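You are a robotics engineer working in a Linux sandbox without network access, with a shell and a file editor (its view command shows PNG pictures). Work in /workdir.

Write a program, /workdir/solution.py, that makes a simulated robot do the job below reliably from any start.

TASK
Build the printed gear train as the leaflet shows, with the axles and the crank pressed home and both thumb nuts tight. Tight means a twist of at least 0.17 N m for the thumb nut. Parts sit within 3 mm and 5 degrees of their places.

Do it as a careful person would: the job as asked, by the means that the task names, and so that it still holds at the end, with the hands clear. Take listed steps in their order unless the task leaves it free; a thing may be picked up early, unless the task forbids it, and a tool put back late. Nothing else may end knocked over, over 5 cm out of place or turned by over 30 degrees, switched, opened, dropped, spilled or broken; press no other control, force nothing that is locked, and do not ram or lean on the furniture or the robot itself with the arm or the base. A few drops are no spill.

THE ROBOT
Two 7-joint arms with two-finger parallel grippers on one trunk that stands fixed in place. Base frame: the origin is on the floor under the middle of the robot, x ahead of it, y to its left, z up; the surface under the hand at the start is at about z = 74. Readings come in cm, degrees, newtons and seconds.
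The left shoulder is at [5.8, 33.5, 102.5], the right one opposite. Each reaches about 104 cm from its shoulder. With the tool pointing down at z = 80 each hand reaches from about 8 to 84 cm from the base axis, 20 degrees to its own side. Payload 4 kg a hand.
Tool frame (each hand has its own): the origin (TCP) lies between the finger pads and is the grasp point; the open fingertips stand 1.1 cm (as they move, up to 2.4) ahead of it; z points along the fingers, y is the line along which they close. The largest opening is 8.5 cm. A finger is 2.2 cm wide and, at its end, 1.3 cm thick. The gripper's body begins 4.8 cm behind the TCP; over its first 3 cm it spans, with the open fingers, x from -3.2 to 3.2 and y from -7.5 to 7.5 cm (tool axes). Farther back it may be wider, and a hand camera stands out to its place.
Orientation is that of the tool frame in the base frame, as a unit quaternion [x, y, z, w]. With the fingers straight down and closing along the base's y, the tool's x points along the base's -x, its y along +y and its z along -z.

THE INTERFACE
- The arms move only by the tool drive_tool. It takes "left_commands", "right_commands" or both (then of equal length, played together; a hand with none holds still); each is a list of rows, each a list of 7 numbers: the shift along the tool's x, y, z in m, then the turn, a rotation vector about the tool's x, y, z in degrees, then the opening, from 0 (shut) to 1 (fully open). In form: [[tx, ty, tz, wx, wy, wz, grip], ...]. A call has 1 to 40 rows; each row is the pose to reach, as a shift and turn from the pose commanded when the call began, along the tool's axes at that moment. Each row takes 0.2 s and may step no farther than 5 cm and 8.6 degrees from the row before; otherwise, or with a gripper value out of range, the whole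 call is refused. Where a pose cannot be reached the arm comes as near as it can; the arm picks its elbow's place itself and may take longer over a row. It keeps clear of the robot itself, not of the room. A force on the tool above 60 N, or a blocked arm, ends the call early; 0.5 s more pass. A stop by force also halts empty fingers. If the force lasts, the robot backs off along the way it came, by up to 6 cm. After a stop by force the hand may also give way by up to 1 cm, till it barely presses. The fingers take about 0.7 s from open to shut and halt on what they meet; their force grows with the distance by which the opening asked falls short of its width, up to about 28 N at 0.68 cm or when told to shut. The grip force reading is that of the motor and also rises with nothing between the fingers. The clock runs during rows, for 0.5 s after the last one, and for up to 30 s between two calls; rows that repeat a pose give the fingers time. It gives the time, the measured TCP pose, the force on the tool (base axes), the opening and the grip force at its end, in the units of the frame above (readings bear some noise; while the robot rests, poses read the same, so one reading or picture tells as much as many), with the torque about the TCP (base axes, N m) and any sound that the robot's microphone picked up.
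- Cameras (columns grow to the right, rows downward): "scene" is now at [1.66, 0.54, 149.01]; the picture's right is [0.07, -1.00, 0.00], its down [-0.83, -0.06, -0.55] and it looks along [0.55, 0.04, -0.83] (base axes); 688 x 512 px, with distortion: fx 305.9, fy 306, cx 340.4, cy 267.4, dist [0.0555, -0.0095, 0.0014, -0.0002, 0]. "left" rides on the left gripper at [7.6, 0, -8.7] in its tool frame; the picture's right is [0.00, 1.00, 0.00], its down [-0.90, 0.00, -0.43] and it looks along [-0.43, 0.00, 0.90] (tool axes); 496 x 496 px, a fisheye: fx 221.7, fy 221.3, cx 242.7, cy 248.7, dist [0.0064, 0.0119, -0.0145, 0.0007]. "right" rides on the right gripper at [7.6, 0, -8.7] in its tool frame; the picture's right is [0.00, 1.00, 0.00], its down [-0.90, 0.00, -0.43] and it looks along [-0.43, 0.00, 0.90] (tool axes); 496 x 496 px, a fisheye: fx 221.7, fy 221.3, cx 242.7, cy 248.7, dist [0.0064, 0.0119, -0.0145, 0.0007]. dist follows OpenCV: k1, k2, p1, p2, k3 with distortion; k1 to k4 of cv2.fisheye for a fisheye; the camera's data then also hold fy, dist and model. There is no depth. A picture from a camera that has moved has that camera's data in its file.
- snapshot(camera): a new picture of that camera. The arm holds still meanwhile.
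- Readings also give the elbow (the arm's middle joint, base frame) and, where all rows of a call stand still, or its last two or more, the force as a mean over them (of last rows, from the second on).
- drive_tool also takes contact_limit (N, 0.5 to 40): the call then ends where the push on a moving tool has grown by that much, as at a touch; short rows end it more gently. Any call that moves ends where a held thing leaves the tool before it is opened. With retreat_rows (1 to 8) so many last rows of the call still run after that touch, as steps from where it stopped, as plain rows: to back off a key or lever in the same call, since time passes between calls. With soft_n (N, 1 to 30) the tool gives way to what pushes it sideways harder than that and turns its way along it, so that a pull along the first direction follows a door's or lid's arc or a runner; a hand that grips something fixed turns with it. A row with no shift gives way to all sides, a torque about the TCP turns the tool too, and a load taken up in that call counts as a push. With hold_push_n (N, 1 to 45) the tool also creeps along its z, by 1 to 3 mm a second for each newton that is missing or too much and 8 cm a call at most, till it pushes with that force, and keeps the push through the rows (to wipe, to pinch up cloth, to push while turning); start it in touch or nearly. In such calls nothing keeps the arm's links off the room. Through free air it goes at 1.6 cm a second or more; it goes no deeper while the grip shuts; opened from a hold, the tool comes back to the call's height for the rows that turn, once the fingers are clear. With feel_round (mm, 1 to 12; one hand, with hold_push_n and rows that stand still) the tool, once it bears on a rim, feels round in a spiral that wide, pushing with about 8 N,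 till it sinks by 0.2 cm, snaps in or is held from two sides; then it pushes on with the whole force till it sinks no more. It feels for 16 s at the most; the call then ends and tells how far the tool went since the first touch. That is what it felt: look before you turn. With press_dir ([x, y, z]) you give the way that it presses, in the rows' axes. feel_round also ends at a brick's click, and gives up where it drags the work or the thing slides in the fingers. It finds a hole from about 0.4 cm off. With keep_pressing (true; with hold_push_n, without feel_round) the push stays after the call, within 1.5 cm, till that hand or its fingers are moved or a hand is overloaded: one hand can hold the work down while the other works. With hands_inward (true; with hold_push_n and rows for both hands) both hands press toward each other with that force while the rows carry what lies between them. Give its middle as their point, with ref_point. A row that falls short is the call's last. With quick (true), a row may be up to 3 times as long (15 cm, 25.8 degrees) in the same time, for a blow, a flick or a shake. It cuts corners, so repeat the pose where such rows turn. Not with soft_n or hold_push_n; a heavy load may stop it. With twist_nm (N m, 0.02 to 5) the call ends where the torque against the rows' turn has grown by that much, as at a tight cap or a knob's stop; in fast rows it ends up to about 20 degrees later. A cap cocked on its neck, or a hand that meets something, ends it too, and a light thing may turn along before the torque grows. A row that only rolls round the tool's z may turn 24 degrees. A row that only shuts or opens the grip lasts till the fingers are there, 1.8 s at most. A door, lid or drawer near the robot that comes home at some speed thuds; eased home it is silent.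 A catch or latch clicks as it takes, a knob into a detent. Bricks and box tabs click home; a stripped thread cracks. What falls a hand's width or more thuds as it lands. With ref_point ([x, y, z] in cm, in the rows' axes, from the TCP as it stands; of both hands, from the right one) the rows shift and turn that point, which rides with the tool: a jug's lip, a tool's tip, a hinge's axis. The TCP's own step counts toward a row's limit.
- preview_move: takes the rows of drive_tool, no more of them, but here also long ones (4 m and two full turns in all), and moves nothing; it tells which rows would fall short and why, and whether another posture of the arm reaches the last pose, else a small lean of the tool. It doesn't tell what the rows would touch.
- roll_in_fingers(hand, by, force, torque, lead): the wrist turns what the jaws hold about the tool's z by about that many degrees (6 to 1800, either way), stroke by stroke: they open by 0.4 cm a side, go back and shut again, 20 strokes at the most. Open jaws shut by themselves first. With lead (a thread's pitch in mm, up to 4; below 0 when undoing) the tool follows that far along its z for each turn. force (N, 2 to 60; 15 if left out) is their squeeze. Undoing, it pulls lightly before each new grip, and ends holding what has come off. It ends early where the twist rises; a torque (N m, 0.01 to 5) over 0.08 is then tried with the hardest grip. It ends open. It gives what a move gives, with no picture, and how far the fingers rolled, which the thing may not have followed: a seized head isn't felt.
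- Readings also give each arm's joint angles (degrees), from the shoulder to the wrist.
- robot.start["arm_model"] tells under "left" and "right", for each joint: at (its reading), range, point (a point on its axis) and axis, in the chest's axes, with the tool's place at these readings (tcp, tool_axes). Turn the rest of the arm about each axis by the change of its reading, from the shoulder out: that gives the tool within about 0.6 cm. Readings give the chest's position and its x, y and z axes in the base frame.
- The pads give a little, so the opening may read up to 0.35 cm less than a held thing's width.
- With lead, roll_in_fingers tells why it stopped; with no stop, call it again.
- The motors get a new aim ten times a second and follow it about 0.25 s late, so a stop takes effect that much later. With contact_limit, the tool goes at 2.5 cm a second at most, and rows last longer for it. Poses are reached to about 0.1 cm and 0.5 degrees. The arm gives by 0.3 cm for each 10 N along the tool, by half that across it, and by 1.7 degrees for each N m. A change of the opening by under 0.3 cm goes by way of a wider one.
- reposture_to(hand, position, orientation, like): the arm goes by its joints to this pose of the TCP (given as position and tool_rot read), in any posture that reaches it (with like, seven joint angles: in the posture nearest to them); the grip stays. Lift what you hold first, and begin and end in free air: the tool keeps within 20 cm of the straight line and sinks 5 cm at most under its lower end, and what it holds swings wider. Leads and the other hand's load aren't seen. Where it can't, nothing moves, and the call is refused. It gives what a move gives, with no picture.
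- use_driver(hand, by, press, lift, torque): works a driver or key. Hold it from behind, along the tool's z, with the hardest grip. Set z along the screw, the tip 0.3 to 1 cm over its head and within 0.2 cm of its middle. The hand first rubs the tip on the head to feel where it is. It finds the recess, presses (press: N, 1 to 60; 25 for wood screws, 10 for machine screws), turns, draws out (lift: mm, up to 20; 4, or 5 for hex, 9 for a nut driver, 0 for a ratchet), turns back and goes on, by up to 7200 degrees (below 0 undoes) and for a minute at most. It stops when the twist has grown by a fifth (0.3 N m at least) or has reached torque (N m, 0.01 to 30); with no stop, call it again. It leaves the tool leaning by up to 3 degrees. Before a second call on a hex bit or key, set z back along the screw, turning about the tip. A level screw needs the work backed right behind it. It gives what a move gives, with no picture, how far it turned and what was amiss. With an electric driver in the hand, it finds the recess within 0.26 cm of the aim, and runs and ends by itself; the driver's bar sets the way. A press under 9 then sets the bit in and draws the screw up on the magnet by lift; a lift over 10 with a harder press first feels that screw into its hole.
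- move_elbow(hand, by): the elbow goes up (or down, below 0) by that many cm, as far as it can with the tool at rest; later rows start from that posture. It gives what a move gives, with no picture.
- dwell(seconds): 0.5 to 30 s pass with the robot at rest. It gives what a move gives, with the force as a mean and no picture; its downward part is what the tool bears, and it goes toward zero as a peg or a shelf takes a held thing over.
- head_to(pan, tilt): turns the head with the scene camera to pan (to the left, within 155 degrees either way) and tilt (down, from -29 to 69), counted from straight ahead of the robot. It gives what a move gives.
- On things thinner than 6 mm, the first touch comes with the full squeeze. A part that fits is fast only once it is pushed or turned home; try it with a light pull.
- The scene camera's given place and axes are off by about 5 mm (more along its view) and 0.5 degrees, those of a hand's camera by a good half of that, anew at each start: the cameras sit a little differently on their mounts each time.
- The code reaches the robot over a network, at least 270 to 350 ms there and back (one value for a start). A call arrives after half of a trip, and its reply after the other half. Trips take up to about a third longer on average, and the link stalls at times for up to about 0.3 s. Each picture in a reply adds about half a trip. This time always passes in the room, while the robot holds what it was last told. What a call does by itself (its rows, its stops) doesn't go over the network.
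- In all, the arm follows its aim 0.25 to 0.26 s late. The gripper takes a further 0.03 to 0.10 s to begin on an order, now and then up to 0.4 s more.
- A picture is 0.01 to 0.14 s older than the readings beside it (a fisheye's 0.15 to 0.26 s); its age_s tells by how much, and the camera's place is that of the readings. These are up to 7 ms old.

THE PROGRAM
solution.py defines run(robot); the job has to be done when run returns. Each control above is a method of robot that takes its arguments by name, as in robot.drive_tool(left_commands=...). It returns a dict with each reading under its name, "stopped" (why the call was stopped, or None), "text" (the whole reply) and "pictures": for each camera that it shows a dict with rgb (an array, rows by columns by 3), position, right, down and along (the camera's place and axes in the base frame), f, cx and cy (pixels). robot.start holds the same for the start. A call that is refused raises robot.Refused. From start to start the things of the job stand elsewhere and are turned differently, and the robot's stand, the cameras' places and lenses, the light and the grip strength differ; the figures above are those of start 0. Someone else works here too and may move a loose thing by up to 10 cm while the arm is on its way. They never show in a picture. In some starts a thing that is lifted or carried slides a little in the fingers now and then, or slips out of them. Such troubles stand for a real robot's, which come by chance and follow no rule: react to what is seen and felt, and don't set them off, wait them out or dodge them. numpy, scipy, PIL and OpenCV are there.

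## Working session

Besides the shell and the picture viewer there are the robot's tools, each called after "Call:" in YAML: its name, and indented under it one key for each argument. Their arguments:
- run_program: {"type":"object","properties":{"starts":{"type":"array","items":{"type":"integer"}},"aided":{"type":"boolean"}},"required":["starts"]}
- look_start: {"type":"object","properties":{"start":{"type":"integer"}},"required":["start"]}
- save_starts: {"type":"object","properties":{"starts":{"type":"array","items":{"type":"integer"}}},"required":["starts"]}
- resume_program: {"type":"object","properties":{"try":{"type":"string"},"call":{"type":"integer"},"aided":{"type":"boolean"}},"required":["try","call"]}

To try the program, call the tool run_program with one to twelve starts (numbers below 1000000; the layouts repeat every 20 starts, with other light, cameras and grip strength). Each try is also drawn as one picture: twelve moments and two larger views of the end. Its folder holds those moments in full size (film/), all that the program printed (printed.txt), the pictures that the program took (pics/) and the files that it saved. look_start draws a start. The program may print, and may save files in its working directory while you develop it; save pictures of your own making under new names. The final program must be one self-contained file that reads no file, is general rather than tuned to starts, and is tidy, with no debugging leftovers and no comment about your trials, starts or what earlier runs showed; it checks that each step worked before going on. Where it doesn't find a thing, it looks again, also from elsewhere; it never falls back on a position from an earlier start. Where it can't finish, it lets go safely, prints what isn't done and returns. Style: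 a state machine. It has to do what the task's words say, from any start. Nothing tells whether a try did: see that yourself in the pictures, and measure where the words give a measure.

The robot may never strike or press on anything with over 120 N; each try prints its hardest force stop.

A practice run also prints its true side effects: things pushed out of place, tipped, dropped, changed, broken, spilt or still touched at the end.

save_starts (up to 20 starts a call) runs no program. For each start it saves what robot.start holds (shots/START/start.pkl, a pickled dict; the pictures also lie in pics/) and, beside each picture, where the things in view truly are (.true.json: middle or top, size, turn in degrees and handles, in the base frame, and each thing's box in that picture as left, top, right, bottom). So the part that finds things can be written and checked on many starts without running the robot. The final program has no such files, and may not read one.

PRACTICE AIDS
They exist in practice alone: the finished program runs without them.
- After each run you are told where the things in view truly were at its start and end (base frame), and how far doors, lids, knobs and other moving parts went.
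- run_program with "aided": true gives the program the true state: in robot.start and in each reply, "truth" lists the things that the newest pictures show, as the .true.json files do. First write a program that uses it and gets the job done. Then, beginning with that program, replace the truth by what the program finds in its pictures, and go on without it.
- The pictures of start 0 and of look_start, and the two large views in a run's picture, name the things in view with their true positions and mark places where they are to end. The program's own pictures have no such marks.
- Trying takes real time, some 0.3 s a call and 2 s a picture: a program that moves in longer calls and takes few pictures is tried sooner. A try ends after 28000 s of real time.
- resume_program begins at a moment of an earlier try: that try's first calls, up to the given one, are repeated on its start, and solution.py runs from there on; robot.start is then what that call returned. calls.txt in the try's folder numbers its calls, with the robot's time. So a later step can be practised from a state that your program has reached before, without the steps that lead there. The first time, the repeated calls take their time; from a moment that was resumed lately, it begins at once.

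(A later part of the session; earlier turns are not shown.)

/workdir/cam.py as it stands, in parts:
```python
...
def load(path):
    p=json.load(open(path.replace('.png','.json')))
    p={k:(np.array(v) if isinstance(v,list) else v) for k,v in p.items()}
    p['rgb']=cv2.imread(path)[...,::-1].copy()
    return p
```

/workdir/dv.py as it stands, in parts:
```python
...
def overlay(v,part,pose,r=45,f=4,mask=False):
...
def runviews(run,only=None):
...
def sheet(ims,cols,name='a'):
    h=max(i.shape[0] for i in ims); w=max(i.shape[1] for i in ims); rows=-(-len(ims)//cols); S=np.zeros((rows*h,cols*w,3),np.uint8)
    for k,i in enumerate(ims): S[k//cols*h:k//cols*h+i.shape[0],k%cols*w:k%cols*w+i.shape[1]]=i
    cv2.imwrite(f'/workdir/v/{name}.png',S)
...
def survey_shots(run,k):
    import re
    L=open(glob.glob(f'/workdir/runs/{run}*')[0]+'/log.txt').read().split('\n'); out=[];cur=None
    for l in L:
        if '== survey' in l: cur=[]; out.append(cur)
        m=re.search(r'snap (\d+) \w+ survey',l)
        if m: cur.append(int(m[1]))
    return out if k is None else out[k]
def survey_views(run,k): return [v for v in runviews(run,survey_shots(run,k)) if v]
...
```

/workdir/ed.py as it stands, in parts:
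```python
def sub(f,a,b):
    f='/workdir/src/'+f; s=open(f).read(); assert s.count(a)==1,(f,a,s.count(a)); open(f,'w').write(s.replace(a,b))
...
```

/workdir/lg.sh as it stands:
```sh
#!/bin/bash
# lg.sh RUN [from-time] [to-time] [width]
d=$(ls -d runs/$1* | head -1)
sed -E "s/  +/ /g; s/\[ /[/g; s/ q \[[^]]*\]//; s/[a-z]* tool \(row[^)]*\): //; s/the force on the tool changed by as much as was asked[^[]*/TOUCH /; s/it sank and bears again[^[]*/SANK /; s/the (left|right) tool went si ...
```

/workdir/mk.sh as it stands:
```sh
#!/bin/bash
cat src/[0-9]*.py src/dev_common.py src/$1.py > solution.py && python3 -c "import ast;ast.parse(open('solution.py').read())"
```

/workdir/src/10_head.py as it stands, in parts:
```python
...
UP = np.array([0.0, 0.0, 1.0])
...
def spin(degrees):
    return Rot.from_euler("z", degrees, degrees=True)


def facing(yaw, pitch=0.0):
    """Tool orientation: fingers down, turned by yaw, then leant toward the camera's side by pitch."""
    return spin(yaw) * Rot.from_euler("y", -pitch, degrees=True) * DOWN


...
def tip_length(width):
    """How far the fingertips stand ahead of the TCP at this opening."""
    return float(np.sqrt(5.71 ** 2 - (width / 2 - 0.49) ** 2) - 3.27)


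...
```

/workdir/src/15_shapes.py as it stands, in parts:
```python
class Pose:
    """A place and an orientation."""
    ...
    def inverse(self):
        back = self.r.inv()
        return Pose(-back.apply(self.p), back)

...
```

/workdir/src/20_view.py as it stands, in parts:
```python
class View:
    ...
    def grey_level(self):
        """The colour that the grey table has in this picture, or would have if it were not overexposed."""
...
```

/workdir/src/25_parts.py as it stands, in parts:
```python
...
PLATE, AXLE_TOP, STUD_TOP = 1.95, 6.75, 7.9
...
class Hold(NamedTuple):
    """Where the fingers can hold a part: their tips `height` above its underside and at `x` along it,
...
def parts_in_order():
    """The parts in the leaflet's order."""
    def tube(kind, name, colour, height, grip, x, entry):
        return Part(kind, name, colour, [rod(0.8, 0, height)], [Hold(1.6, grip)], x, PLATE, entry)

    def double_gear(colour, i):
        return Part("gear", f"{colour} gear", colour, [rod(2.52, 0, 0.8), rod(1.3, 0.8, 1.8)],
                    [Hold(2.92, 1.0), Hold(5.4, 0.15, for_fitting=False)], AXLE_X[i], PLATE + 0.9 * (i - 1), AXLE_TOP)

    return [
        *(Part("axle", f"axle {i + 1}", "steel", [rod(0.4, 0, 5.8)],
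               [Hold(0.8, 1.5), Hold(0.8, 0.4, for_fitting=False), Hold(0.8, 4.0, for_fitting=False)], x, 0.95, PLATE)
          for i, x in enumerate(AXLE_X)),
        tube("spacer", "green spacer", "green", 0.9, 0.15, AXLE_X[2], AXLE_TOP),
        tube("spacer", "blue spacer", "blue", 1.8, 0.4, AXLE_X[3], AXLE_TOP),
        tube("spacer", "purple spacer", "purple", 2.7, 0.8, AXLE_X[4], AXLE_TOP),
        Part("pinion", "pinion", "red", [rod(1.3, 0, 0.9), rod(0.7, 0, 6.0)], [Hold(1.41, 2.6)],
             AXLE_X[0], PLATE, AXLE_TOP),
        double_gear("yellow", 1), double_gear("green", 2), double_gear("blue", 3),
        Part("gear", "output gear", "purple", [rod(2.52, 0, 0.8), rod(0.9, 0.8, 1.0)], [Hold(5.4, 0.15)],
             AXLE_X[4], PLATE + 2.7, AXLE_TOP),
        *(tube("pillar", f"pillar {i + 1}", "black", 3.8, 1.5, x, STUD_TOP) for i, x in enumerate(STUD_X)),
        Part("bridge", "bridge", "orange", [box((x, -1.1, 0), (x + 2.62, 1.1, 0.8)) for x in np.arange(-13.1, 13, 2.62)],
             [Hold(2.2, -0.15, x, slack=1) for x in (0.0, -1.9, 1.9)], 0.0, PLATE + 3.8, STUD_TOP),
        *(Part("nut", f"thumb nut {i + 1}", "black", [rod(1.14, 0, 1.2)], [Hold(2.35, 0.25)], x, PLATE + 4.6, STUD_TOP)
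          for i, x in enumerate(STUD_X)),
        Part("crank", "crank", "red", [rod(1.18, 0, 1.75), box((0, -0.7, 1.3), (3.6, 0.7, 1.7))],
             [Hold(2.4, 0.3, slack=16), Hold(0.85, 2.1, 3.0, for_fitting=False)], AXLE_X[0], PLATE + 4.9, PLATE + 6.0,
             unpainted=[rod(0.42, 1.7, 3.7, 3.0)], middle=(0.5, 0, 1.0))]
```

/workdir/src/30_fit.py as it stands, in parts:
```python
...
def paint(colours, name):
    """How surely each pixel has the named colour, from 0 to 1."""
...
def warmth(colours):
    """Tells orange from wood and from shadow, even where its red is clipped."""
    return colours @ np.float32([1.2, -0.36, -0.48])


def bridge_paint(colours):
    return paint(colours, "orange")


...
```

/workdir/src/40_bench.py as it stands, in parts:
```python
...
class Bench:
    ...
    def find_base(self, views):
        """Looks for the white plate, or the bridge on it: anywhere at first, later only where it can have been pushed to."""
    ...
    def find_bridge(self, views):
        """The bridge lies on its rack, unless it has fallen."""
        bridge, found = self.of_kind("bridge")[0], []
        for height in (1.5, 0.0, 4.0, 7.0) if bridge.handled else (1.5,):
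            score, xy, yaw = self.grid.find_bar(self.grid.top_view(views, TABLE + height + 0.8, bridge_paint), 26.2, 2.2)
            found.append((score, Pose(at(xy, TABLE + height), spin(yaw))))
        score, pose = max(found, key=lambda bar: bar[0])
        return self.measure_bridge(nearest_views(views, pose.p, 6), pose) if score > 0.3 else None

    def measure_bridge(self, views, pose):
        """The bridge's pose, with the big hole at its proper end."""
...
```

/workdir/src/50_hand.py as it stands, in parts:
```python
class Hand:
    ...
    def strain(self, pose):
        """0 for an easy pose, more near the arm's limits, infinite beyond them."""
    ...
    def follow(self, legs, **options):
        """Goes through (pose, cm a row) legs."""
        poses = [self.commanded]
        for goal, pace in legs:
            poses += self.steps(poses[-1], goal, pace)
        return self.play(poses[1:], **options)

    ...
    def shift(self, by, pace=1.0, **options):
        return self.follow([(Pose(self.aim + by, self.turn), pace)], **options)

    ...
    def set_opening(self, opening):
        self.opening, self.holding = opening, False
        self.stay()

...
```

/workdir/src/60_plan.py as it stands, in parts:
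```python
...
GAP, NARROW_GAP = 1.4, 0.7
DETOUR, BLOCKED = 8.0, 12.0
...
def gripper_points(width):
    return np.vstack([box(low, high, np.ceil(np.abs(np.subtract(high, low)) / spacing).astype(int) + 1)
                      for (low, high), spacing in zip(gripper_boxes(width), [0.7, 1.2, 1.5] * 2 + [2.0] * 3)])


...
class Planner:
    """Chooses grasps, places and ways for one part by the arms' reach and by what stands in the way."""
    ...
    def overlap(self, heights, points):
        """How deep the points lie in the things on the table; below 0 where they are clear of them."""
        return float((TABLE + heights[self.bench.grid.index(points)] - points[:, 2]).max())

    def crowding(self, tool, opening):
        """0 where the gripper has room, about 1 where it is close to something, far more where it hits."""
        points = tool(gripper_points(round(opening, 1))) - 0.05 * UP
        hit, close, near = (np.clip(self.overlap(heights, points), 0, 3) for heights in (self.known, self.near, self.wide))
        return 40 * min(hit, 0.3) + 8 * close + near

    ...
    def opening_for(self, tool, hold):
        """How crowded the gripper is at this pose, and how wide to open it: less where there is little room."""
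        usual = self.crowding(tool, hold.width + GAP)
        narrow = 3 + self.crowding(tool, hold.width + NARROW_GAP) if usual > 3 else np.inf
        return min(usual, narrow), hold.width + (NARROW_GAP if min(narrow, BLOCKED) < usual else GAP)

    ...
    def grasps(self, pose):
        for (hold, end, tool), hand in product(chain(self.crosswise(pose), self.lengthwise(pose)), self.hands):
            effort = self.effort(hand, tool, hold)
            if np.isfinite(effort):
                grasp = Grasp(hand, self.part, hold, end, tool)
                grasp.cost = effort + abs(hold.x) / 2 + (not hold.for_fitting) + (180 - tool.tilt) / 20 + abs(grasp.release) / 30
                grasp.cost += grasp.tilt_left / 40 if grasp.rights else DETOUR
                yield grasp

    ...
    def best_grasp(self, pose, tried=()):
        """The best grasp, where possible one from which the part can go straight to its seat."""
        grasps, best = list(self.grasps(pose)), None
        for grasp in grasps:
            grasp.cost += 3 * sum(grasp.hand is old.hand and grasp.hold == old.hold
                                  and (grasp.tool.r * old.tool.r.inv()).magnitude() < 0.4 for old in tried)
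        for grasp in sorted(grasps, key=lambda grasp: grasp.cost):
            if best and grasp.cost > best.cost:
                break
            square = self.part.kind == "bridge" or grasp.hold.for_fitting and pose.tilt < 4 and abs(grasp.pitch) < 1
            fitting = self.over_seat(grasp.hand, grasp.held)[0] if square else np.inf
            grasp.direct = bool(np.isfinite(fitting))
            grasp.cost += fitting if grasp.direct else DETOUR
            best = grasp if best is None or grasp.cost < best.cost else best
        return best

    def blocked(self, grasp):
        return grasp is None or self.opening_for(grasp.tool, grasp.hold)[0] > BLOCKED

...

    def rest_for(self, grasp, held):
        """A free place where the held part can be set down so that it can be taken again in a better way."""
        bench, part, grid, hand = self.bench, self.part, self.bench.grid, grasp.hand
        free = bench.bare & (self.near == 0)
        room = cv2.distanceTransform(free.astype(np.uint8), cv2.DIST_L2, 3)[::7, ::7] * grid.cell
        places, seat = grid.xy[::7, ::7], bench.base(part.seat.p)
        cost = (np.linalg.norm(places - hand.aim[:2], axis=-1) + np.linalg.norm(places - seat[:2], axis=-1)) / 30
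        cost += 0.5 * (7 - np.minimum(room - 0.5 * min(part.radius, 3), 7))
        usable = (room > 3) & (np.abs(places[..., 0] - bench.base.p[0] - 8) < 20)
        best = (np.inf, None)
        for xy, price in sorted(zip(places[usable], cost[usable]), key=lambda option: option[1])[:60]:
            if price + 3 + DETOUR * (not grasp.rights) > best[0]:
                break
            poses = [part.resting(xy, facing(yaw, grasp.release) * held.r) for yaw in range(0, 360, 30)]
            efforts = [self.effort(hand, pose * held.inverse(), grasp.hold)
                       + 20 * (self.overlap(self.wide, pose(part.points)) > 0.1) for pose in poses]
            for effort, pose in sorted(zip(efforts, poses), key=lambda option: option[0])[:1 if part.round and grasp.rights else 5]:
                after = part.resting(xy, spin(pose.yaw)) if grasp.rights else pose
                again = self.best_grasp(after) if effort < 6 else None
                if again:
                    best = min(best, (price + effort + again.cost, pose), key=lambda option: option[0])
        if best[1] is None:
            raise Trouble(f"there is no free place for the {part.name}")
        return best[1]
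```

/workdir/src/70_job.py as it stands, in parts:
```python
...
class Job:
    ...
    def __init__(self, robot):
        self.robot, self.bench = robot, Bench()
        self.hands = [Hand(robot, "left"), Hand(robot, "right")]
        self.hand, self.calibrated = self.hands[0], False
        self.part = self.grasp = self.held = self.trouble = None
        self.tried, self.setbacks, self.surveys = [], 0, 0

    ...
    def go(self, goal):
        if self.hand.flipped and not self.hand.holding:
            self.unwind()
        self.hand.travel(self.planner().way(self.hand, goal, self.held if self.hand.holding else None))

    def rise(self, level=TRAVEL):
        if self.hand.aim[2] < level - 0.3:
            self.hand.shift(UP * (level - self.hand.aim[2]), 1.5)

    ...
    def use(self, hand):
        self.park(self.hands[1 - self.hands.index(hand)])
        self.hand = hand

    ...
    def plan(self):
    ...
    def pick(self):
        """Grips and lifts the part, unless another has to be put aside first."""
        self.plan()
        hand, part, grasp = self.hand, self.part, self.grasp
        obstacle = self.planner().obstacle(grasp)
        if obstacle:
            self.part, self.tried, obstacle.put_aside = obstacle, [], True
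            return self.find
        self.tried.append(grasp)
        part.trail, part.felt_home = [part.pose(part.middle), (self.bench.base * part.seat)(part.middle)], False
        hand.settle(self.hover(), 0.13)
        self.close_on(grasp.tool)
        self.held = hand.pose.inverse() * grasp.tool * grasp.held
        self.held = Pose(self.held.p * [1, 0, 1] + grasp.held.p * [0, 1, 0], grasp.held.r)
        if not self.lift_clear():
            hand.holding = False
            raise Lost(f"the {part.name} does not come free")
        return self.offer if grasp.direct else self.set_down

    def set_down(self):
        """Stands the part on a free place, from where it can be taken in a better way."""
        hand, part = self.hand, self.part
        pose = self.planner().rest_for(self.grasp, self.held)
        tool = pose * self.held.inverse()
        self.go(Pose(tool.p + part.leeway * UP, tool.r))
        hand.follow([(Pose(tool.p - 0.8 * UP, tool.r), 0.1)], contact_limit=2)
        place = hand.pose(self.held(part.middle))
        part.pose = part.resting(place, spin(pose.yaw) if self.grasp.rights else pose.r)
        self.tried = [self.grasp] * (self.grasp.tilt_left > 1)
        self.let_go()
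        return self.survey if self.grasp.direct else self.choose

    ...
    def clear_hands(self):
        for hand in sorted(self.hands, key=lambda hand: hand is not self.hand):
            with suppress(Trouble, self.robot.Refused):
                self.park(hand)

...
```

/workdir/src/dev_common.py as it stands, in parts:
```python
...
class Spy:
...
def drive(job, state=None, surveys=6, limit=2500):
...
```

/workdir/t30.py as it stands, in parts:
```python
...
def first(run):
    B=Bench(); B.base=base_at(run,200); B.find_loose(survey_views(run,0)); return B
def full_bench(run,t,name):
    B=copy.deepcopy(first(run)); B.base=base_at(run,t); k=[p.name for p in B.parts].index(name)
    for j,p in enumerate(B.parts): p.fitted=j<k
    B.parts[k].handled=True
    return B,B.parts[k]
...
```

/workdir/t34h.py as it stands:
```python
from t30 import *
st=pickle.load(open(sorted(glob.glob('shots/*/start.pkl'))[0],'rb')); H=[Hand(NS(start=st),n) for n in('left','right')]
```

```bash
cd /workdir; cat > e1.py <<'EOF'
from ed import *
sub('30_fit.py','''    return paint(colours, "orange")''','''    return np.clip(2 * warmth(colours) - 1, 0, 1)''')
sub('40_bench.py','if score > 0.3 else None','if score > 0.2 else None')
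EOF
python3 e1.py; cat > t54.py <<'EOF'
from t34h import *
import re
for run in ('024_start140','024_start147','024_start152','023_start146','020_start82'):
    S=survey_views(run,-1); t=S[0].p['t']; B,p=full_bench(run,t,'crank'); k=len(S)
    if 'crank' not in S[0].tag and 'nut' not in S[0].tag: print(run,S[0].tag); continue
    for g in (1,1.35):
        for v in S: v.rgb=np.clip(v.rgb*np.float32(g),0,255).astype('uint8'); v.grey=v.grey_level()
        q=B.find_base(S[:-8]); print(run,S[0].tag,g,q.p-B.base.p,round(q.yaw-B.base.yaw,1))
ims=[]
for run,t in (('024_start141',1735),('024_start148',1455)):
    SS=[s for s in survey_shots(run,None)]; A=pks(run); s=[s for s in SS if s and A[s[0]]['t']<t][-1]; S=[v for v in runviews(run,s) if v]
    B,p=full_bench(run,t,'bridge'); p.pose=B.find_bridge(S); print(run,p.pose(p.middle),p.pose.tilt,p.pose.yaw,'base',B.base.p,B.base.yaw,'rack',B.rack.p,B.rack.yaw)
    idx=[i for i,a in enumerate(A) if t-60<a['t']<t and 'find_bridge' in a['tag']]; V=[v for v in runviews(run,idx) if v]; p.pose=B.measure_bridge(V,p.pose); print('  ',p.pose(p.middle),p.pose.tilt,p.pose.yaw)
    ims+=[overlay(v,p,p.pose,200,1) for v in V[1:4]]
    pl=Planner(B,H,p); g=pl.best_grasp(p.pose); print(g.cost,g.hold,g.pitch,pl.opening_for(g.tool,g.hold))
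    pickle.dump((p.pose.p,p.pose.r.as_quat()),open(f'/tmp/{run}.pk','wb'))
sheet(ims,3)
EOF
python3 t54.py
```

```text
024_start140 survey crank 1 [-0.1  -0.88  0.  ] -0.7
024_start140 survey crank 1.35 [-0.4  -1.48  0.  ] -2.6
024_start147 survey thumb nut 2 1 [ 0.25 -1.86  0.  ] 0.2
024_start147 survey thumb nut 2 1.35 [-0.05 -0.06  0.  ] 0.2
024_start152 survey thumb nut 1 1 [ 0.14 -1.04  0.  ] -0.3
024_start152 survey thumb nut 1 1.35 [-0.16  1.36  0.  ] -0.3
023_start146 survey crank 1 [-0.28 -1.97  0.  ] -0.7
023_start146 survey crank 1.35 [-0.28 -1.97  0.  ] -0.7
020_start82 survey crank 1 [-0.15  1.51  0.  ] 0.2
020_start82 survey crank 1.35 [0.15 2.11 0.  ] -0.8
024_start141 [44.51  6.71 74.78] 8.424879671339658 -86.93485003484622 base [35.35  7.84 74.  ] -78.58 rack [53.07  5.8  74.  ] -93.75358180777256
   [44.52  6.75 74.73] 10.457392880477595 -86.97080253975953
13.105793046734425 Hold(width=2.2, height=-0.15, x=-1.9, slack=1, for_fitting=True) -15.000000000000002 (np.float64(10.426299116179223), 3.6)
024_start148 [52.09 -5.22 74.41] 1.166367913611033 -90.09404308784573 base [46.13 -3.61 74.  ] -90.87 rack [63.93 -6.95 74.  ] -90.00054785922731
   [52.09 -5.2  74.38] 0.778658409487632 -90.22764271944588
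32.71983322725852 Hold(width=2.2, height=-0.15, x=0.0, slack=1, for_fitting=True) -0.0 (np.float64(32.4590618460345), 2.9000000000000004)
```

View /workdir/v/a.png

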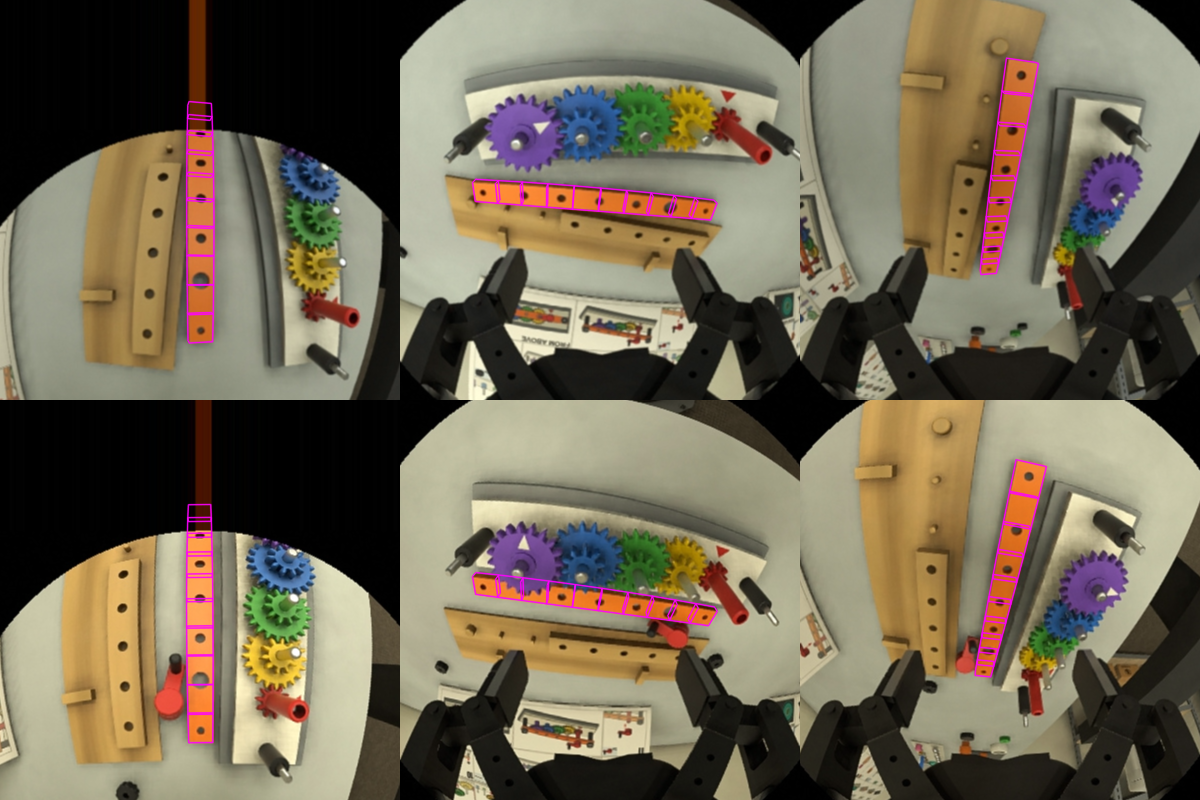

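```bash
cd /workdir; cat > e1.py <<'EOF'
from ed import *
sub('25_parts.py','''             [Hold(2.2, -0.15, x, slack=1) for x in (0.0, -1.9, 1.9)], 0.0, PLATE + 3.8, STUD_TOP),''','''             [Hold(2.2, -0.15, x, 1, abs(x) < 2) for x in (0, -1.9, 1.9, -5.6, 5.6, -9.5, 9.5, -12, 12)], 0.0, PLATE + 3.8, STUD_TOP),''')
sub('60_plan.py','''square = self.part.kind == "bridge" or grasp.hold.for_fitting and pose.tilt < 4 and abs(grasp.pitch) < 1''','''square = grasp.hold.for_fitting and (self.part.kind == "bridge" or pose.tilt < 4 and abs(grasp.pitch) < 1)''')
sub('60_plan.py','abs(hold.x) / 2 + (not hold.for_fitting)','min(abs(hold.x), 4) / 2 + (not hold.for_fitting)')
EOF
python3 e1.py; cat src/dev_bridge.py | head -40; cat > t55.py <<'EOF'
from t34h import *
import time
def setup(run,t):
    B,p=full_bench(run,t,'bridge'); a,q=pickle.load(open(f'/tmp/{run}.pk','rb')); p.pose=Pose(a,Rot.from_quat(q)); return B,p
if __name__=='__main__':
  for run,t in (('024_start141',1735),('024_start148',1455)):
    B,p=setup(run,t); pl=Planner(B,H,p); t0=time.time(); g=pl.best_grasp(p.pose); print(run,time.time()-t0,g.cost,g.hold,g.pitch,pl.opening_for(g.tool,g.hold))
    G=sorted(pl.grasps(p.pose),key=lambda g:g.cost); seen=set()
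    for g in G:
        if g.hold.x in seen: continue
        seen.add(g.hold.x); pts=g.tool(gripper_points(round(g.hold.width+NARROW_GAP,1)))
        print('  ',g.hand.name,g.hold.x,round(g.pitch),g.tool.p,round(g.cost,1),[round(pl.overlap(h,pts),2) for h in(pl.known,pl.near,pl.wide)])
EOF
python3 t55.py; ./lg.sh 024_start141 1715 1735 170 | tail -8
```

```text
class J(Job):
    def choose(self):
        part = next((p for p in self.bench.parts if not p.fitted and p.kind in ('axle', 'pinion', 'pillar', 'bridge')), None)
        if part is not self.part:
            if part and part.kind in ('pinion', 'bridge'): self.tops()
            self.part, self.tried = part, []
        return self.find if part else None
    def tops(self):
        b = self.bench; s = self.hand.side
        rot = facing(b.base.yaw + (180 if s * wrap(b.base.yaw + 180) > 0 else 0))
        for x in (-5.6, 0, 5.6):
            v = self.look_down_on(b.base([x, 0, 0]), rot, 3.0); b.follow_base([v]); out = []
            for ax in AXLE_X:
                t = axle_tops(v, b.base([ax, 0, AXLE_TOP]), 0.6)
                out.append((b.base.inverse()(t[0]) - [ax, 0, 0])[:2] if t else None)
            log('TOPS', x, *out)
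    def fit_axle(self):
        hand = self.hand
        hand.follow([(self.raised(self.drop - 0.4), 0.1)], contact_limit=3)
        log('in hole frame', (self.seat.inverse() * hand.pose * self.held).p, (hand.pose * self.held).axis * 57.3)
        if self.part.name[-1] in '24':
            hand.stay(4, hold_push_n=6, feel_round=4); log('gap', self.gap())
            hand.aim = hand.aim + 0.1 * UP
            hand.follow([(self.raised(self.gap()), 0.5)]); hand.stay(8, hold_push_n=17)
        else:
            hand.stay(4, hold_push_n=17, feel_round=4)
        log('gap', self.gap(), 'in hole frame', (self.seat.inverse() * hand.pose * self.held).p, (hand.pose * self.held).axis * 57.3)
        if self.gap() > 0.3: raise Trouble('axle out')
        return self.check
    def spiral(self, top, bottom, radius, rows=40, yaw=0.0):
        poses = []
        for k in range(rows):
            t = (k + 1) / rows; r = radius * min(1.0, 1.15 * t, 8 * (1 - t)); a = 2 * np.pi * k / 8
            poses.append(self.seat * Pose([r * np.cos(a), r * np.sin(a), top + (bottom - top) * t], spin(yaw * np.sin(0.37 * a) * (k < rows - 2))) * self.seat.inverse() * self.goal)
        self.hand.play(poses); self.hand.stay(3)
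        self.state('spiral')
    def state(self, t):
        h = self.hand; m = self.seat.r.inv().apply(h.moment)
        log('S', t, 'gap', round(self.gap(), 2), 'F', self.seat.r.inv().apply(h.force), 'M', m)
        return abs(m[1]) < 0.08 and h.force[2] < 1.2
024_start141 0.3384673595428467 13.105793046734425 Hold(width=2.2, height=-0.15, x=-1.9, slack=1, for_fitting=True) -15.000000000000002 (np.float64(10.426299116179223), 3.6)
   left -12 0 [43.55 18.75 77.09] 7.3 [-0.24, 0.49, 0.49]
   left -9.5 -15 [43.65 16.34 77.27] 8.2 [-0.24, 0.49, 0.49]
   left -1.9 -15 [44.05  8.75 77.27] 12.9 [0.25, 0.25, 1.26]
   left -5.6 0 [43.89 12.36 77.09] 13.7 [0.24, 0.25, 0.49]
   left 0 0 [44.19  6.77 77.09] 20.4 [0.36, 0.37, 1.26]
   right 12 -30 [44.81 -5.76 77.3 ] 20.9 [0.24, 1.02, 1.14]
   left 1.9 0 [44.29  4.87 77.09] 22.3 [0.37, 0.45, 1.62]
   right 9.5 -30 [44.68 -3.27 77.3 ] 32.7 [0.78, 1.63, 3.01]
   left 5.6 -30 [44.41  1.73 77.29] 35.1 [0.99, 1.83, 2.67]
024_start148 0.31069016456604004 32.71983322725852 Hold(width=2.2, height=-0.15, x=0, slack=1, for_fitting=True) -0.0 (np.float64(32.4590618460345), 2.9000000000000004)
   right 12 -30 [ 52.01 -17.76  76.82] 32.5 [0.81, 1.21, 1.76]
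   right 0 0 [52.06 -5.21 76.59] 32.6 [1.76, 1.76, 4.36]
   right -1.9 0 [52.07 -3.31 76.59] 33.6 [1.76, 1.76, 3.58]
   right 9.5 -15 [ 52.02 -14.79  76.79] 36.7 [0.81, 1.76, 4.68]
   right 1.9 15 [52.05 -7.03 76.79] 37.4 [1.76, 2.08, 4.36]
   left -5.6 0 [52.09  0.39 76.59] 38.5 [2.36, 2.36, 3.58]
   left -9.5 -15 [52.1   4.37 76.79] 39.3 [2.52, 2.52, 4.72]
   right 5.6 0 [ 52.04 -10.81  76.59] 39.7 [2.28, 2.28, 5.26]
   left -12 0 [52.11  6.79 76.59] 40.3 [2.74, 2.8, 4.78]
1728.6 l 20 [44.18 8.69 79.52] F [0. -0.1 -0.1] M [-0.03 0. 0. ] w 2.84 
1731.1 l 7 {cl: 4} [44.11 8.69 77.46] F [0.2 -0.4 0.3] M [-0.01 0.01 -0.01] w 2.84 stopped in row 7 (left hand): TOUCH 
1731.1 !! TROUBLE Lost the fingers met something beside the bridge
1731.1 grasp left (2.2, -0.15, -1.9, 1, True) 0 True 17.7
1731.1 == recover bridge
1732.5 l 2 [44.11 8.69 77.46] F [-0.9 0. 0.8] M [0. -0.01 0.04] w 3.95 
1734.6 l 6 [44.09 8.81 86.06] F [0.2 -1.4 -0.2] M [0.03 -0.05 0.01] w 3.95 
1734.6 == survey bridge
```

```bash
cd /workdir; cat > e1.py <<'EOF'
from ed import *
sub('60_plan.py','''    def rest_for(self, grasp, held):''','''    def drag(self, grasp):
        """For a bridge that is hemmed in: a hand, where its closed fingertips bear on it, and how far they slide it to more room."""
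        part, pose = self.part, self.part.pose
        if part.kind != "bridge" or not self.blocked(grasp):
            return None
        depth = max(0.0, self.overlap(self.known, pose(part.points))) + 0.2
        presses = [(hand, Pose(pose([hold.x, 0, part.height]) + UP * tip_length(0), facing(pose.yaw + turn)))
                   for hand, hold, turn in product(self.hands, part.holds, (90, 270))]
        for by in pose.r.apply([(4, 0, 0), (-4, 0, 0), (0, 2, 0), (0, -2, 0), (8, 0, 0), (-8, 0, 0)]) * [1, 1, 0]:
            steps = np.linspace(0 * by, by, 9)
            free = all(self.overlap(self.known, pose(part.points) + step) < depth for step in steps)
            if free and not self.blocked(self.best_grasp(Pose(pose.p + by, pose.r))):
                ways = [[Pose(tool.p + step, tool.r) for step in steps[::2]] for _, tool in presses]
                costs = [max(hand.strain(tool) + self.crowding(tool, 0) for tool in way) for (hand, _), way in zip(presses, ways)]
                if min(costs) < BLOCKED:
                    return *presses[np.argmin(costs)], by
        return None

    def rest_for(self, grasp, held):''')
sub('70_job.py','''        """Grips and lifts the part, unless another has to be put aside first."""
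        self.plan()
        hand, part, grasp = self.hand, self.part, self.grasp
        obstacle = self.planner().obstacle(grasp)
        if obstacle:
            self.part, self.tried, obstacle.put_aside = obstacle, [], True
            return self.find
''','''        """Grips and lifts the part, unless room has to be made first."""
        self.plan()
        hand, part, grasp, planner = self.hand, self.part, self.grasp, self.planner()
        obstacle = planner.obstacle(grasp)
        if obstacle:
            self.part, self.tried, obstacle.put_aside = obstacle, [], True
            return self.find
        if self.drags < 3 and planner.drag(grasp):
            return self.drag
''')
sub('70_job.py','''    def set_down(self):''','''    def drag(self):
        """Slides the part with the closed fingertips to where there is room to grip it."""
        hand, tool, by = self.planner().drag(self.grasp)
        self.drags += 1
        self.use(hand)
        hand.opening = 0.0
        self.go(Pose(tool.p + 1.5 * UP, tool.r))
        hand.follow([(Pose(tool.p - 0.5 * UP, tool.r), 0.15)], contact_limit=2)
        hand.shift(by, 0.3, hold_push_n=4)
        self.rise()
        self.part.pose, self.part.handled = Pose(self.part.pose.p + by, self.part.pose.r), True
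        return self.survey

    def set_down(self):''')
sub('70_job.py','self.tried, self.setbacks, self.surveys = [], 0, 0','self.tried, self.setbacks, self.surveys, self.drags = [], 0, 0, 0')
EOF
python3 e1.py; cat > t56.py <<'EOF'
from t55 import *
B,p=setup('024_start148',1455); pl=Planner(B,H,p); g=pl.best_grasp(p.pose); t=time.time(); print(pl.obstacle(g)); d=pl.drag(g); print(d and (d[0].name,d[1].p,d[1].yaw,d[2]),time.time()-t)
for run in ('021_start108','023_start130','022_start127','023_start151','023_start134','024_start145','023_start121','023_start139'):
    B,p=full_bench(run,220,'bridge'); pl=Planner(B,H,p); g=pl.best_grasp(p.pose); print(run,round(g.cost,1),g.hold.x,g.direct,pl.blocked(g))
EOF
python3 t56.py; cat > src/dev_hem.py <<'EOF'
class J(Job):
    staged = False
    def offer(self):
        if self.staged: print('OFFER reached'); return self.stop
        self.staged = True; b, hand, part = self.bench, self.hand, self.part
        pose = b.base * Pose(self.where, spin(self.yaw)); tool = pose * self.held.inverse()
        self.go(tool); hand.set_opening(3.3); self.rise(); part.pose = pose
        return self.survey
    def stop(self):
        self.set_down(); self.clear_hands()
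def run(robot):
    job = J(Spy(robot)); job.bench.due = lambda: job.bench.parts[14]
    k = int(abs(robot.start['pictures']['scene']['position'][0]) * 1e4) % 3
    job.where, job.yaw = [((0.5, 5.75, 1.4), 0), ((-1, 5.6, 1.4), 1), ((0, 5.9, 1.6), -1)][k]; print(job.where)
    drive(job, surveys=7, limit=1300)
EOF
./mk.sh dev_hem
```

```text
None
None 1.171027421951294
021_start108 0.3 0 True False
023_start130 0.3 0 True False
022_start127 0.5 0 True False
023_start151 0.3 0 True False
023_start134 0.7 0 True False
024_start145 0.1 0 True False
023_start121 0.4 0 True False
023_start139 3.4 0 True False
```

```bash
cd /workdir; ls; wc -l src/*.py; cat mk.sh
```

```text
ba0.npy
ba0.py
bak
bridge.pkl
cam.py
close.pkl
dv.py
e1.py
ed.py
exp_data.py
explib.py
lg.sh
log.txt
mk.sh
mounts.pkl
orth.py
pics
pin.py
pr.sh
runs
sh.py
shots
shots.pks
solution.py
src
st.py
start0
t1.py
t10.py
t11.py
t12.py
t13.py
t14.py
t15.py
t16.py
t17.py
t18.py
t19.py
t2.py
t20.py
t21.py
t22.py
t23.py
t24.py
t25.py
t26.py
t27.py
t28.py
t29.py
t3.py
t30.py
t31.py
t32.py
t33.py
t34.py
t34h.py
t35.py
t36.py
t37.py
t38.py
t39.py
t4.py
t40.py
t41.py
t42.py
t43.py
t44.py
t45.py
t46.py
t47.py
t48.py
t49.py
t5.py
t50.py
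t51.py
t52.py
t53.py
t54.py
t55.py
t56.py
t6.py
t7.py
t8.py
t9.py
t_cal.py
tile.py
truth.py
v
    79 src/10_head.py
    54 src/15_shapes.py
    84 src/20_view.py
    75 src/25_parts.py
   366 src/30_fit.py
   377 src/40_bench.py
   153 src/50_hand.py
   209 src/60_plan.py
   547 src/70_job.py
    68 src/dev_bridge.py
    70 src/dev_common.py
    12 src/dev_drop.py
    15 src/dev_hem.py
    10 src/dev_inj.py
    22 src/dev_nut.py
    21 src/dev_obs.py
     2 src/dev_run.py
    41 src/dev_skel.py
    65 src/exp_carry.py
    18 src/exp_move.py
  2288 total
#!/bin/bash
cat src/[0-9]*.py src/dev_common.py src/$1.py > solution.py && python3 -c "import ast;ast.parse(open('solution.py').read())"
```

```bash
cd /workdir; cat src/10_head.py src/15_shapes.py src/20_view.py src/25_parts.py
```

```text
import copy
from contextlib import suppress
from functools import lru_cache
from itertools import chain, permutations, product
from typing import NamedTuple

import cv2
import numpy as np
from scipy.ndimage import gaussian_filter1d, maximum_filter1d
from scipy.optimize import least_squares
from scipy.spatial.transform import Rotation as Rot

UP = np.array([0.0, 0.0, 1.0])
DOWN = Rot.from_quat([0, 1, 0, 0])
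OVER = Rot.from_quat([1, 0, 0, 0])
CAMERA_IN_TOOL = np.array([7.6, 0.0, -8.7])


def spin(degrees):
    return Rot.from_euler("z", degrees, degrees=True)


def facing(yaw, pitch=0.0):
    """Tool orientation: fingers down, turned by yaw, then leant toward the camera's side by pitch."""
    return spin(yaw) * Rot.from_euler("y", -pitch, degrees=True) * DOWN


def swing(a, b):
    """The least rotation that takes the direction a to the direction b."""
    axis = np.cross(a, b)
    size = np.linalg.norm(axis)
    if size < 1e-9:
        return Rot.from_rotvec([0.0 if np.dot(a, b) > 0 else np.pi, 0, 0])
    return Rot.from_rotvec(axis / size * np.arctan2(size, np.dot(a, b)))


def bearing(v):
    return float(np.degrees(np.arctan2(v[1], v[0])))


def wrap(degrees):
    return (degrees + 180.0) % 360.0 - 180.0


def at(point, z):
    return np.array([point[0], point[1], z], float)


def tip_length(width):
    """How far the fingertips stand ahead of the TCP at this opening."""
    return float(np.sqrt(5.71 ** 2 - (width / 2 - 0.49) ** 2) - 3.27)


class Trouble(Exception):
    """A step did not work out."""


class Lost(Trouble):
    """A part is not where it was thought to be."""


class Absent(Lost):
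    """A close look does not show the part at the place that it was given."""


class Slipped(Lost):
    """The held part has left the fingers."""


class Slid(Trouble):
    """The held part has shifted in the fingers."""


class Misplaced(Trouble):
    """A part that was let go is not on its seat."""


class OutOfReach(Trouble):
    """The arm fell short of a pose."""


class Pose:
    """A place and an orientation."""

    def __init__(self, p, r=Rot.identity()):
        self.p, self.r = np.array(p, float), r

    def __call__(self, points):
        return np.asarray(points, float) @ self.r.as_matrix().T + self.p

    def __mul__(self, other):
        return Pose(self(other.p), self.r * other.r)

    def inverse(self):
        back = self.r.inv()
        return Pose(-back.apply(self.p), back)

    def nudged(self, twist, pivot=(0, 0, 0)):
        """Shifted by twist[:3] and turned by twist[3:] (degrees) about a point of its own."""
        turn, centre = Rot.from_rotvec(twist[3:], degrees=True), self(pivot)
        return Pose(centre + twist[:3] + turn.apply(self.p - centre), turn * self.r)

    axis = property(lambda self: self.r.apply(UP))
    tilt = property(lambda self: float(np.degrees(np.arccos(np.clip(self.axis[2], -1, 1)))))
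    yaw = property(lambda self: bearing(self.r.apply([1, 0, 0])))


def box(low, high, count=2):
    """A grid of points that fills a box."""
    axes = [np.linspace(a, b, n) for a, b, n in zip(low, high, np.broadcast_to(count, 3))]
    return np.stack(np.meshgrid(*axes), -1).reshape(-1, 3)


def circle(radius, z=0.0, x=0.0, count=24):
    angle = np.arange(count) * 2 * np.pi / count
    return np.column_stack([x + radius * np.cos(angle), radius * np.sin(angle), np.full(count, float(z))])


def rod(radius, bottom, top, x=0.0):
    return np.vstack([circle(radius, bottom, x), circle(radius, top, x)])


def gripper_boxes(width):
    """The gripper as boxes in the tool frame: fingers, their links, body, wrist and camera."""
    half, tip = width / 2, tip_length(width)
    boxes = []
    for side in (1, -1):
        boxes += [((-1.1, side * half, tip - 3.8), (1.1, side * (half + 1.35), tip)),
                  ((-1.4, side * (half + 0.3), tip - 5.5), (1.4, side * (half + 3.0), tip - 3.0)),
                  ((-1.9, side * 1.3, -6.0), (1.9, side * min(7.5, half + 4.0), tip - 5.0))]
    return boxes + [((-3.2, -5.5, -8.0), (3.2, 5.5, -4.8)),
                    ((-4.6, -4.6, -30.0), (4.6, 4.6, -9.0)),
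                    ((4.0, -2.2, -12.5), (10.0, 2.2, -7.6))]


class View:
    """A picture from a hand's fisheye camera, together with that camera."""

    def __init__(self, picture, hand):
        self.rgb = np.asarray(picture["rgb"], np.uint8)
        self.hand = hand
        self.dist = np.array(picture["dist"], float)
        self.focal = np.array([picture["f"], picture["fy"]], float)
        self.centre = np.array([picture["cx"], picture["cy"]], float)
        self.given = (np.array(picture["position"], float),
                      np.array([picture["right"], picture["down"], picture["along"]], float))
        self.tool = hand.pose
        self.remount(hand.mount)
        self.valid = self.clear_area(hand.width)
        self.grey = self.grey_level()

    def remount(self, mount):
        """Applies a correction of the camera's seat: a shift and a turn in the camera's own axes."""
        origin, axes = self.given
        self.origin = origin - self.hand.bias + mount[:3] @ axes
        self.axes = Rot.from_rotvec(mount[3:], degrees=True).as_matrix().T @ axes

    def project(self, points):
        q, k = (np.asarray(points, float) - self.origin) @ self.axes.T, self.dist
        r = np.hypot(q[..., 0], q[..., 1]) + 1e-12
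        angle = np.minimum(np.arctan2(r, q[..., 2]), 1.4)
        t = angle * angle
        scale = angle * (1 + t * (k[0] + t * (k[1] + t * (k[2] + t * k[3])))) / r
        return self.centre + self.focal * q[..., :2] * scale[..., None]

    def clear_area(self, width):
        """The pixels that are inside the lens's circle and not covered by the gripper."""
        rows, columns = self.rgb.shape[:2]
        valid = cv2.circle(np.zeros((rows, columns), np.uint8), (columns // 2, rows // 2), rows // 2 - 8, 1, -1)
        half, tip = width / 2, tip_length(width)
        covers = [((-3.2, y, -8.0), (3.2, y + 4, -6.0)) for y in range(-18, 18, 4)]
        for side in (1, -1):
            covers += [((-1.1, side * half, tip - 4.0), (1.0, side * (half + 1.5), tip - 0.1)),
                       ((-1.1, side * half, tip - 7.0), (1.3, side * (half + 4.5), tip - 3.0)),
                       ((-1.1, side * (half + 3), -8.0), (2.0, side * 14, tip - 5.0))]
        for low, high in covers:
            corners = self.project(self.tool(box(low, high, 3)))
            cv2.fillConvexPoly(valid, cv2.convexHull(np.round(corners).astype(np.int32)), 0)
        return cv2.erode(valid, np.ones((3, 3), np.uint8)) > 0

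    def grey_level(self):
        """The colour that the grey table has in this picture, or would have if it were not overexposed."""
        pixels = self.rgb[::3, ::3][self.valid[::3, ::3]].astype(np.float32)
        top = pixels.max(1)
        pale = (top > 0.52 * np.percentile(top, 85)) & (top - pixels.min(1) < 0.37 * top)
        unclipped = pale & (top < 250)
        if unclipped.sum() < 50:
            return np.full(3, top.mean(), np.float32)
        grey = np.median(pixels[unclipped], 0)
        level = (pixels / grey).max(1)
        return grey * np.median(level[pale]) / np.median(level[unclipped])

    def without(self, solids):
        """The same view with the pixels that these solids cover left out."""
        covered = np.zeros(self.valid.shape, np.uint8)
        for solid in solids:
            cv2.fillConvexPoly(covered, cv2.convexHull(np.round(self.project(solid)).astype(np.int32)), 1)
        view = copy.copy(self)
        view.valid = self.valid & (cv2.dilate(covered, np.ones((5, 5), np.uint8)) == 0)
        return view

    def sees(self, points):
        uv = np.clip(np.round(self.project(points)), 0, np.subtract(self.valid.shape[::-1], 1)).astype(int)
        return self.valid[uv[..., 1], uv[..., 0]]

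    def balanced(self, window=np.s_[:, :]):
        """Colours in units of the table's grey. A clipped channel counts as no darker than the others."""
        raw = self.rgb[window].astype(np.float32)
        colours = raw / self.grey
        return colours + np.clip((raw - 240) / 12, 0, 1) * (colours.max(-1, keepdims=True) - colours)

    def sample(self, uv, image=None):
        uv = np.asarray(uv, np.float32)
        return cv2.remap(self.balanced() if image is None else image, uv[..., 0], uv[..., 1], cv2.INTER_CUBIC)

    def pixel_size(self, point):
        return float(np.linalg.norm(point - self.origin) / self.focal[0])


TABLE = 74.0
PLATE, AXLE_TOP, STUD_TOP = 1.95, 6.75, 7.9
AXLE_X = [(i - 2) * 3.75 for i in range(5)]
STUD_X = [-12.0, 12.0]


class Hold(NamedTuple):
    """Where the fingers can hold a part: their tips `height` above its underside and at `x` along it,
    closing across it within `slack` degrees."""

    width: float
    height: float
    x: float = 0.0
    slack: float = 90.0
    for_fitting: bool = True


class Part:
    """A part, modelled about the middle of its underside, with its seat on the base and its present pose.

    It goes down on (or, an axle, into) something whose top is `entry` above the table. It is carried with
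    `leeway` under it, for it may slide in the fingers. Its `trail` lists where to look for it once it is lost."""

    def __init__(self, kind, name, colour, painted, holds, x, z, entry, unpainted=(), middle=None):
        self.kind, self.name, self.colour, self.holds, self.entry = kind, name, colour, holds, entry
        self.painted, self.solids = painted, [*painted, *unpainted]
        self.seat = Pose([x, 0, z])
        self.points = np.vstack(self.solids)
        self.height = float(self.points[:, 2].max())
        self.middle = np.array(middle or UP * self.height / 2)
        self.radius = float(np.linalg.norm(self.points - self.middle, axis=1).max())
        self.round = kind not in ("bridge", "crank")
        self.reversible = kind in ("axle", "spacer", "pillar", "nut")
        self.pressed = kind in ("axle", "crank")
        self.leeway = 2.0 if kind == "bridge" else float(np.clip(np.vstack(painted)[:, 2].max() - holds[0].height + 0.2, 1.3, 4.5))
        self.pose, self.trail = None, []
        self.handled = self.put_aside = self.entered = self.felt_home = self.fitted = False

    def resting(self, xy, rotation):
        """The pose in which it rests on the table, turned this way, with its middle over xy."""
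        pose = Pose(at(xy, 0) - at(rotation.apply(self.middle), 0), rotation)
        return Pose(pose.p + UP * (TABLE - pose(self.points)[:, 2].min()), rotation)


def parts_in_order():
    """The parts in the leaflet's order."""
    def tube(kind, name, colour, height, grip, x, entry):
        return Part(kind, name, colour, [rod(0.8, 0, height)], [Hold(1.6, grip)], x, PLATE, entry)

    def double_gear(colour, i):
        return Part("gear", f"{colour} gear", colour, [rod(2.52, 0, 0.8), rod(1.3, 0.8, 1.8)],
                    [Hold(2.92, 1.0), Hold(5.4, 0.15, for_fitting=False)], AXLE_X[i], PLATE + 0.9 * (i - 1), AXLE_TOP)

    return [
        *(Part("axle", f"axle {i + 1}", "steel", [rod(0.4, 0, 5.8)],
               [Hold(0.8, 1.5), Hold(0.8, 0.4, for_fitting=False), Hold(0.8, 4.0, for_fitting=False)], x, 0.95, PLATE)
          for i, x in enumerate(AXLE_X)),
        tube("spacer", "green spacer", "green", 0.9, 0.15, AXLE_X[2], AXLE_TOP),
        tube("spacer", "blue spacer", "blue", 1.8, 0.4, AXLE_X[3], AXLE_TOP),
        tube("spacer", "purple spacer", "purple", 2.7, 0.8, AXLE_X[4], AXLE_TOP),
        Part("pinion", "pinion", "red", [rod(1.3, 0, 0.9), rod(0.7, 0, 6.0)], [Hold(1.41, 2.6)],
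             AXLE_X[0], PLATE, AXLE_TOP),
        double_gear("yellow", 1), double_gear("green", 2), double_gear("blue", 3),
        Part("gear", "output gear", "purple", [rod(2.52, 0, 0.8), rod(0.9, 0.8, 1.0)], [Hold(5.4, 0.15)],
             AXLE_X[4], PLATE + 2.7, AXLE_TOP),
        *(tube("pillar", f"pillar {i + 1}", "black", 3.8, 1.5, x, STUD_TOP) for i, x in enumerate(STUD_X)),
        Part("bridge", "bridge", "orange", [box((x, -1.1, 0), (x + 2.62, 1.1, 0.8)) for x in np.arange(-13.1, 13, 2.62)],
             [Hold(2.2, -0.15, x, 1, abs(x) < 2) for x in (0, -1.9, 1.9, -5.6, 5.6, -9.5, 9.5, -12, 12)], 0.0, PLATE + 3.8, STUD_TOP),
        *(Part("nut", f"thumb nut {i + 1}", "black", [rod(1.14, 0, 1.2)], [Hold(2.35, 0.25)], x, PLATE + 4.6, STUD_TOP)
          for i, x in enumerate(STUD_X)),
        Part("crank", "crank", "red", [rod(1.18, 0, 1.75), box((0, -0.7, 1.3), (3.6, 0.7, 1.7))],
             [Hold(2.4, 0.3, slack=16), Hold(0.85, 2.1, 3.0, for_fitting=False)], AXLE_X[0], PLATE + 4.9, PLATE + 6.0,
             unpainted=[rod(0.42, 1.7, 3.7, 3.0)], middle=(0.5, 0, 1.0))]
```

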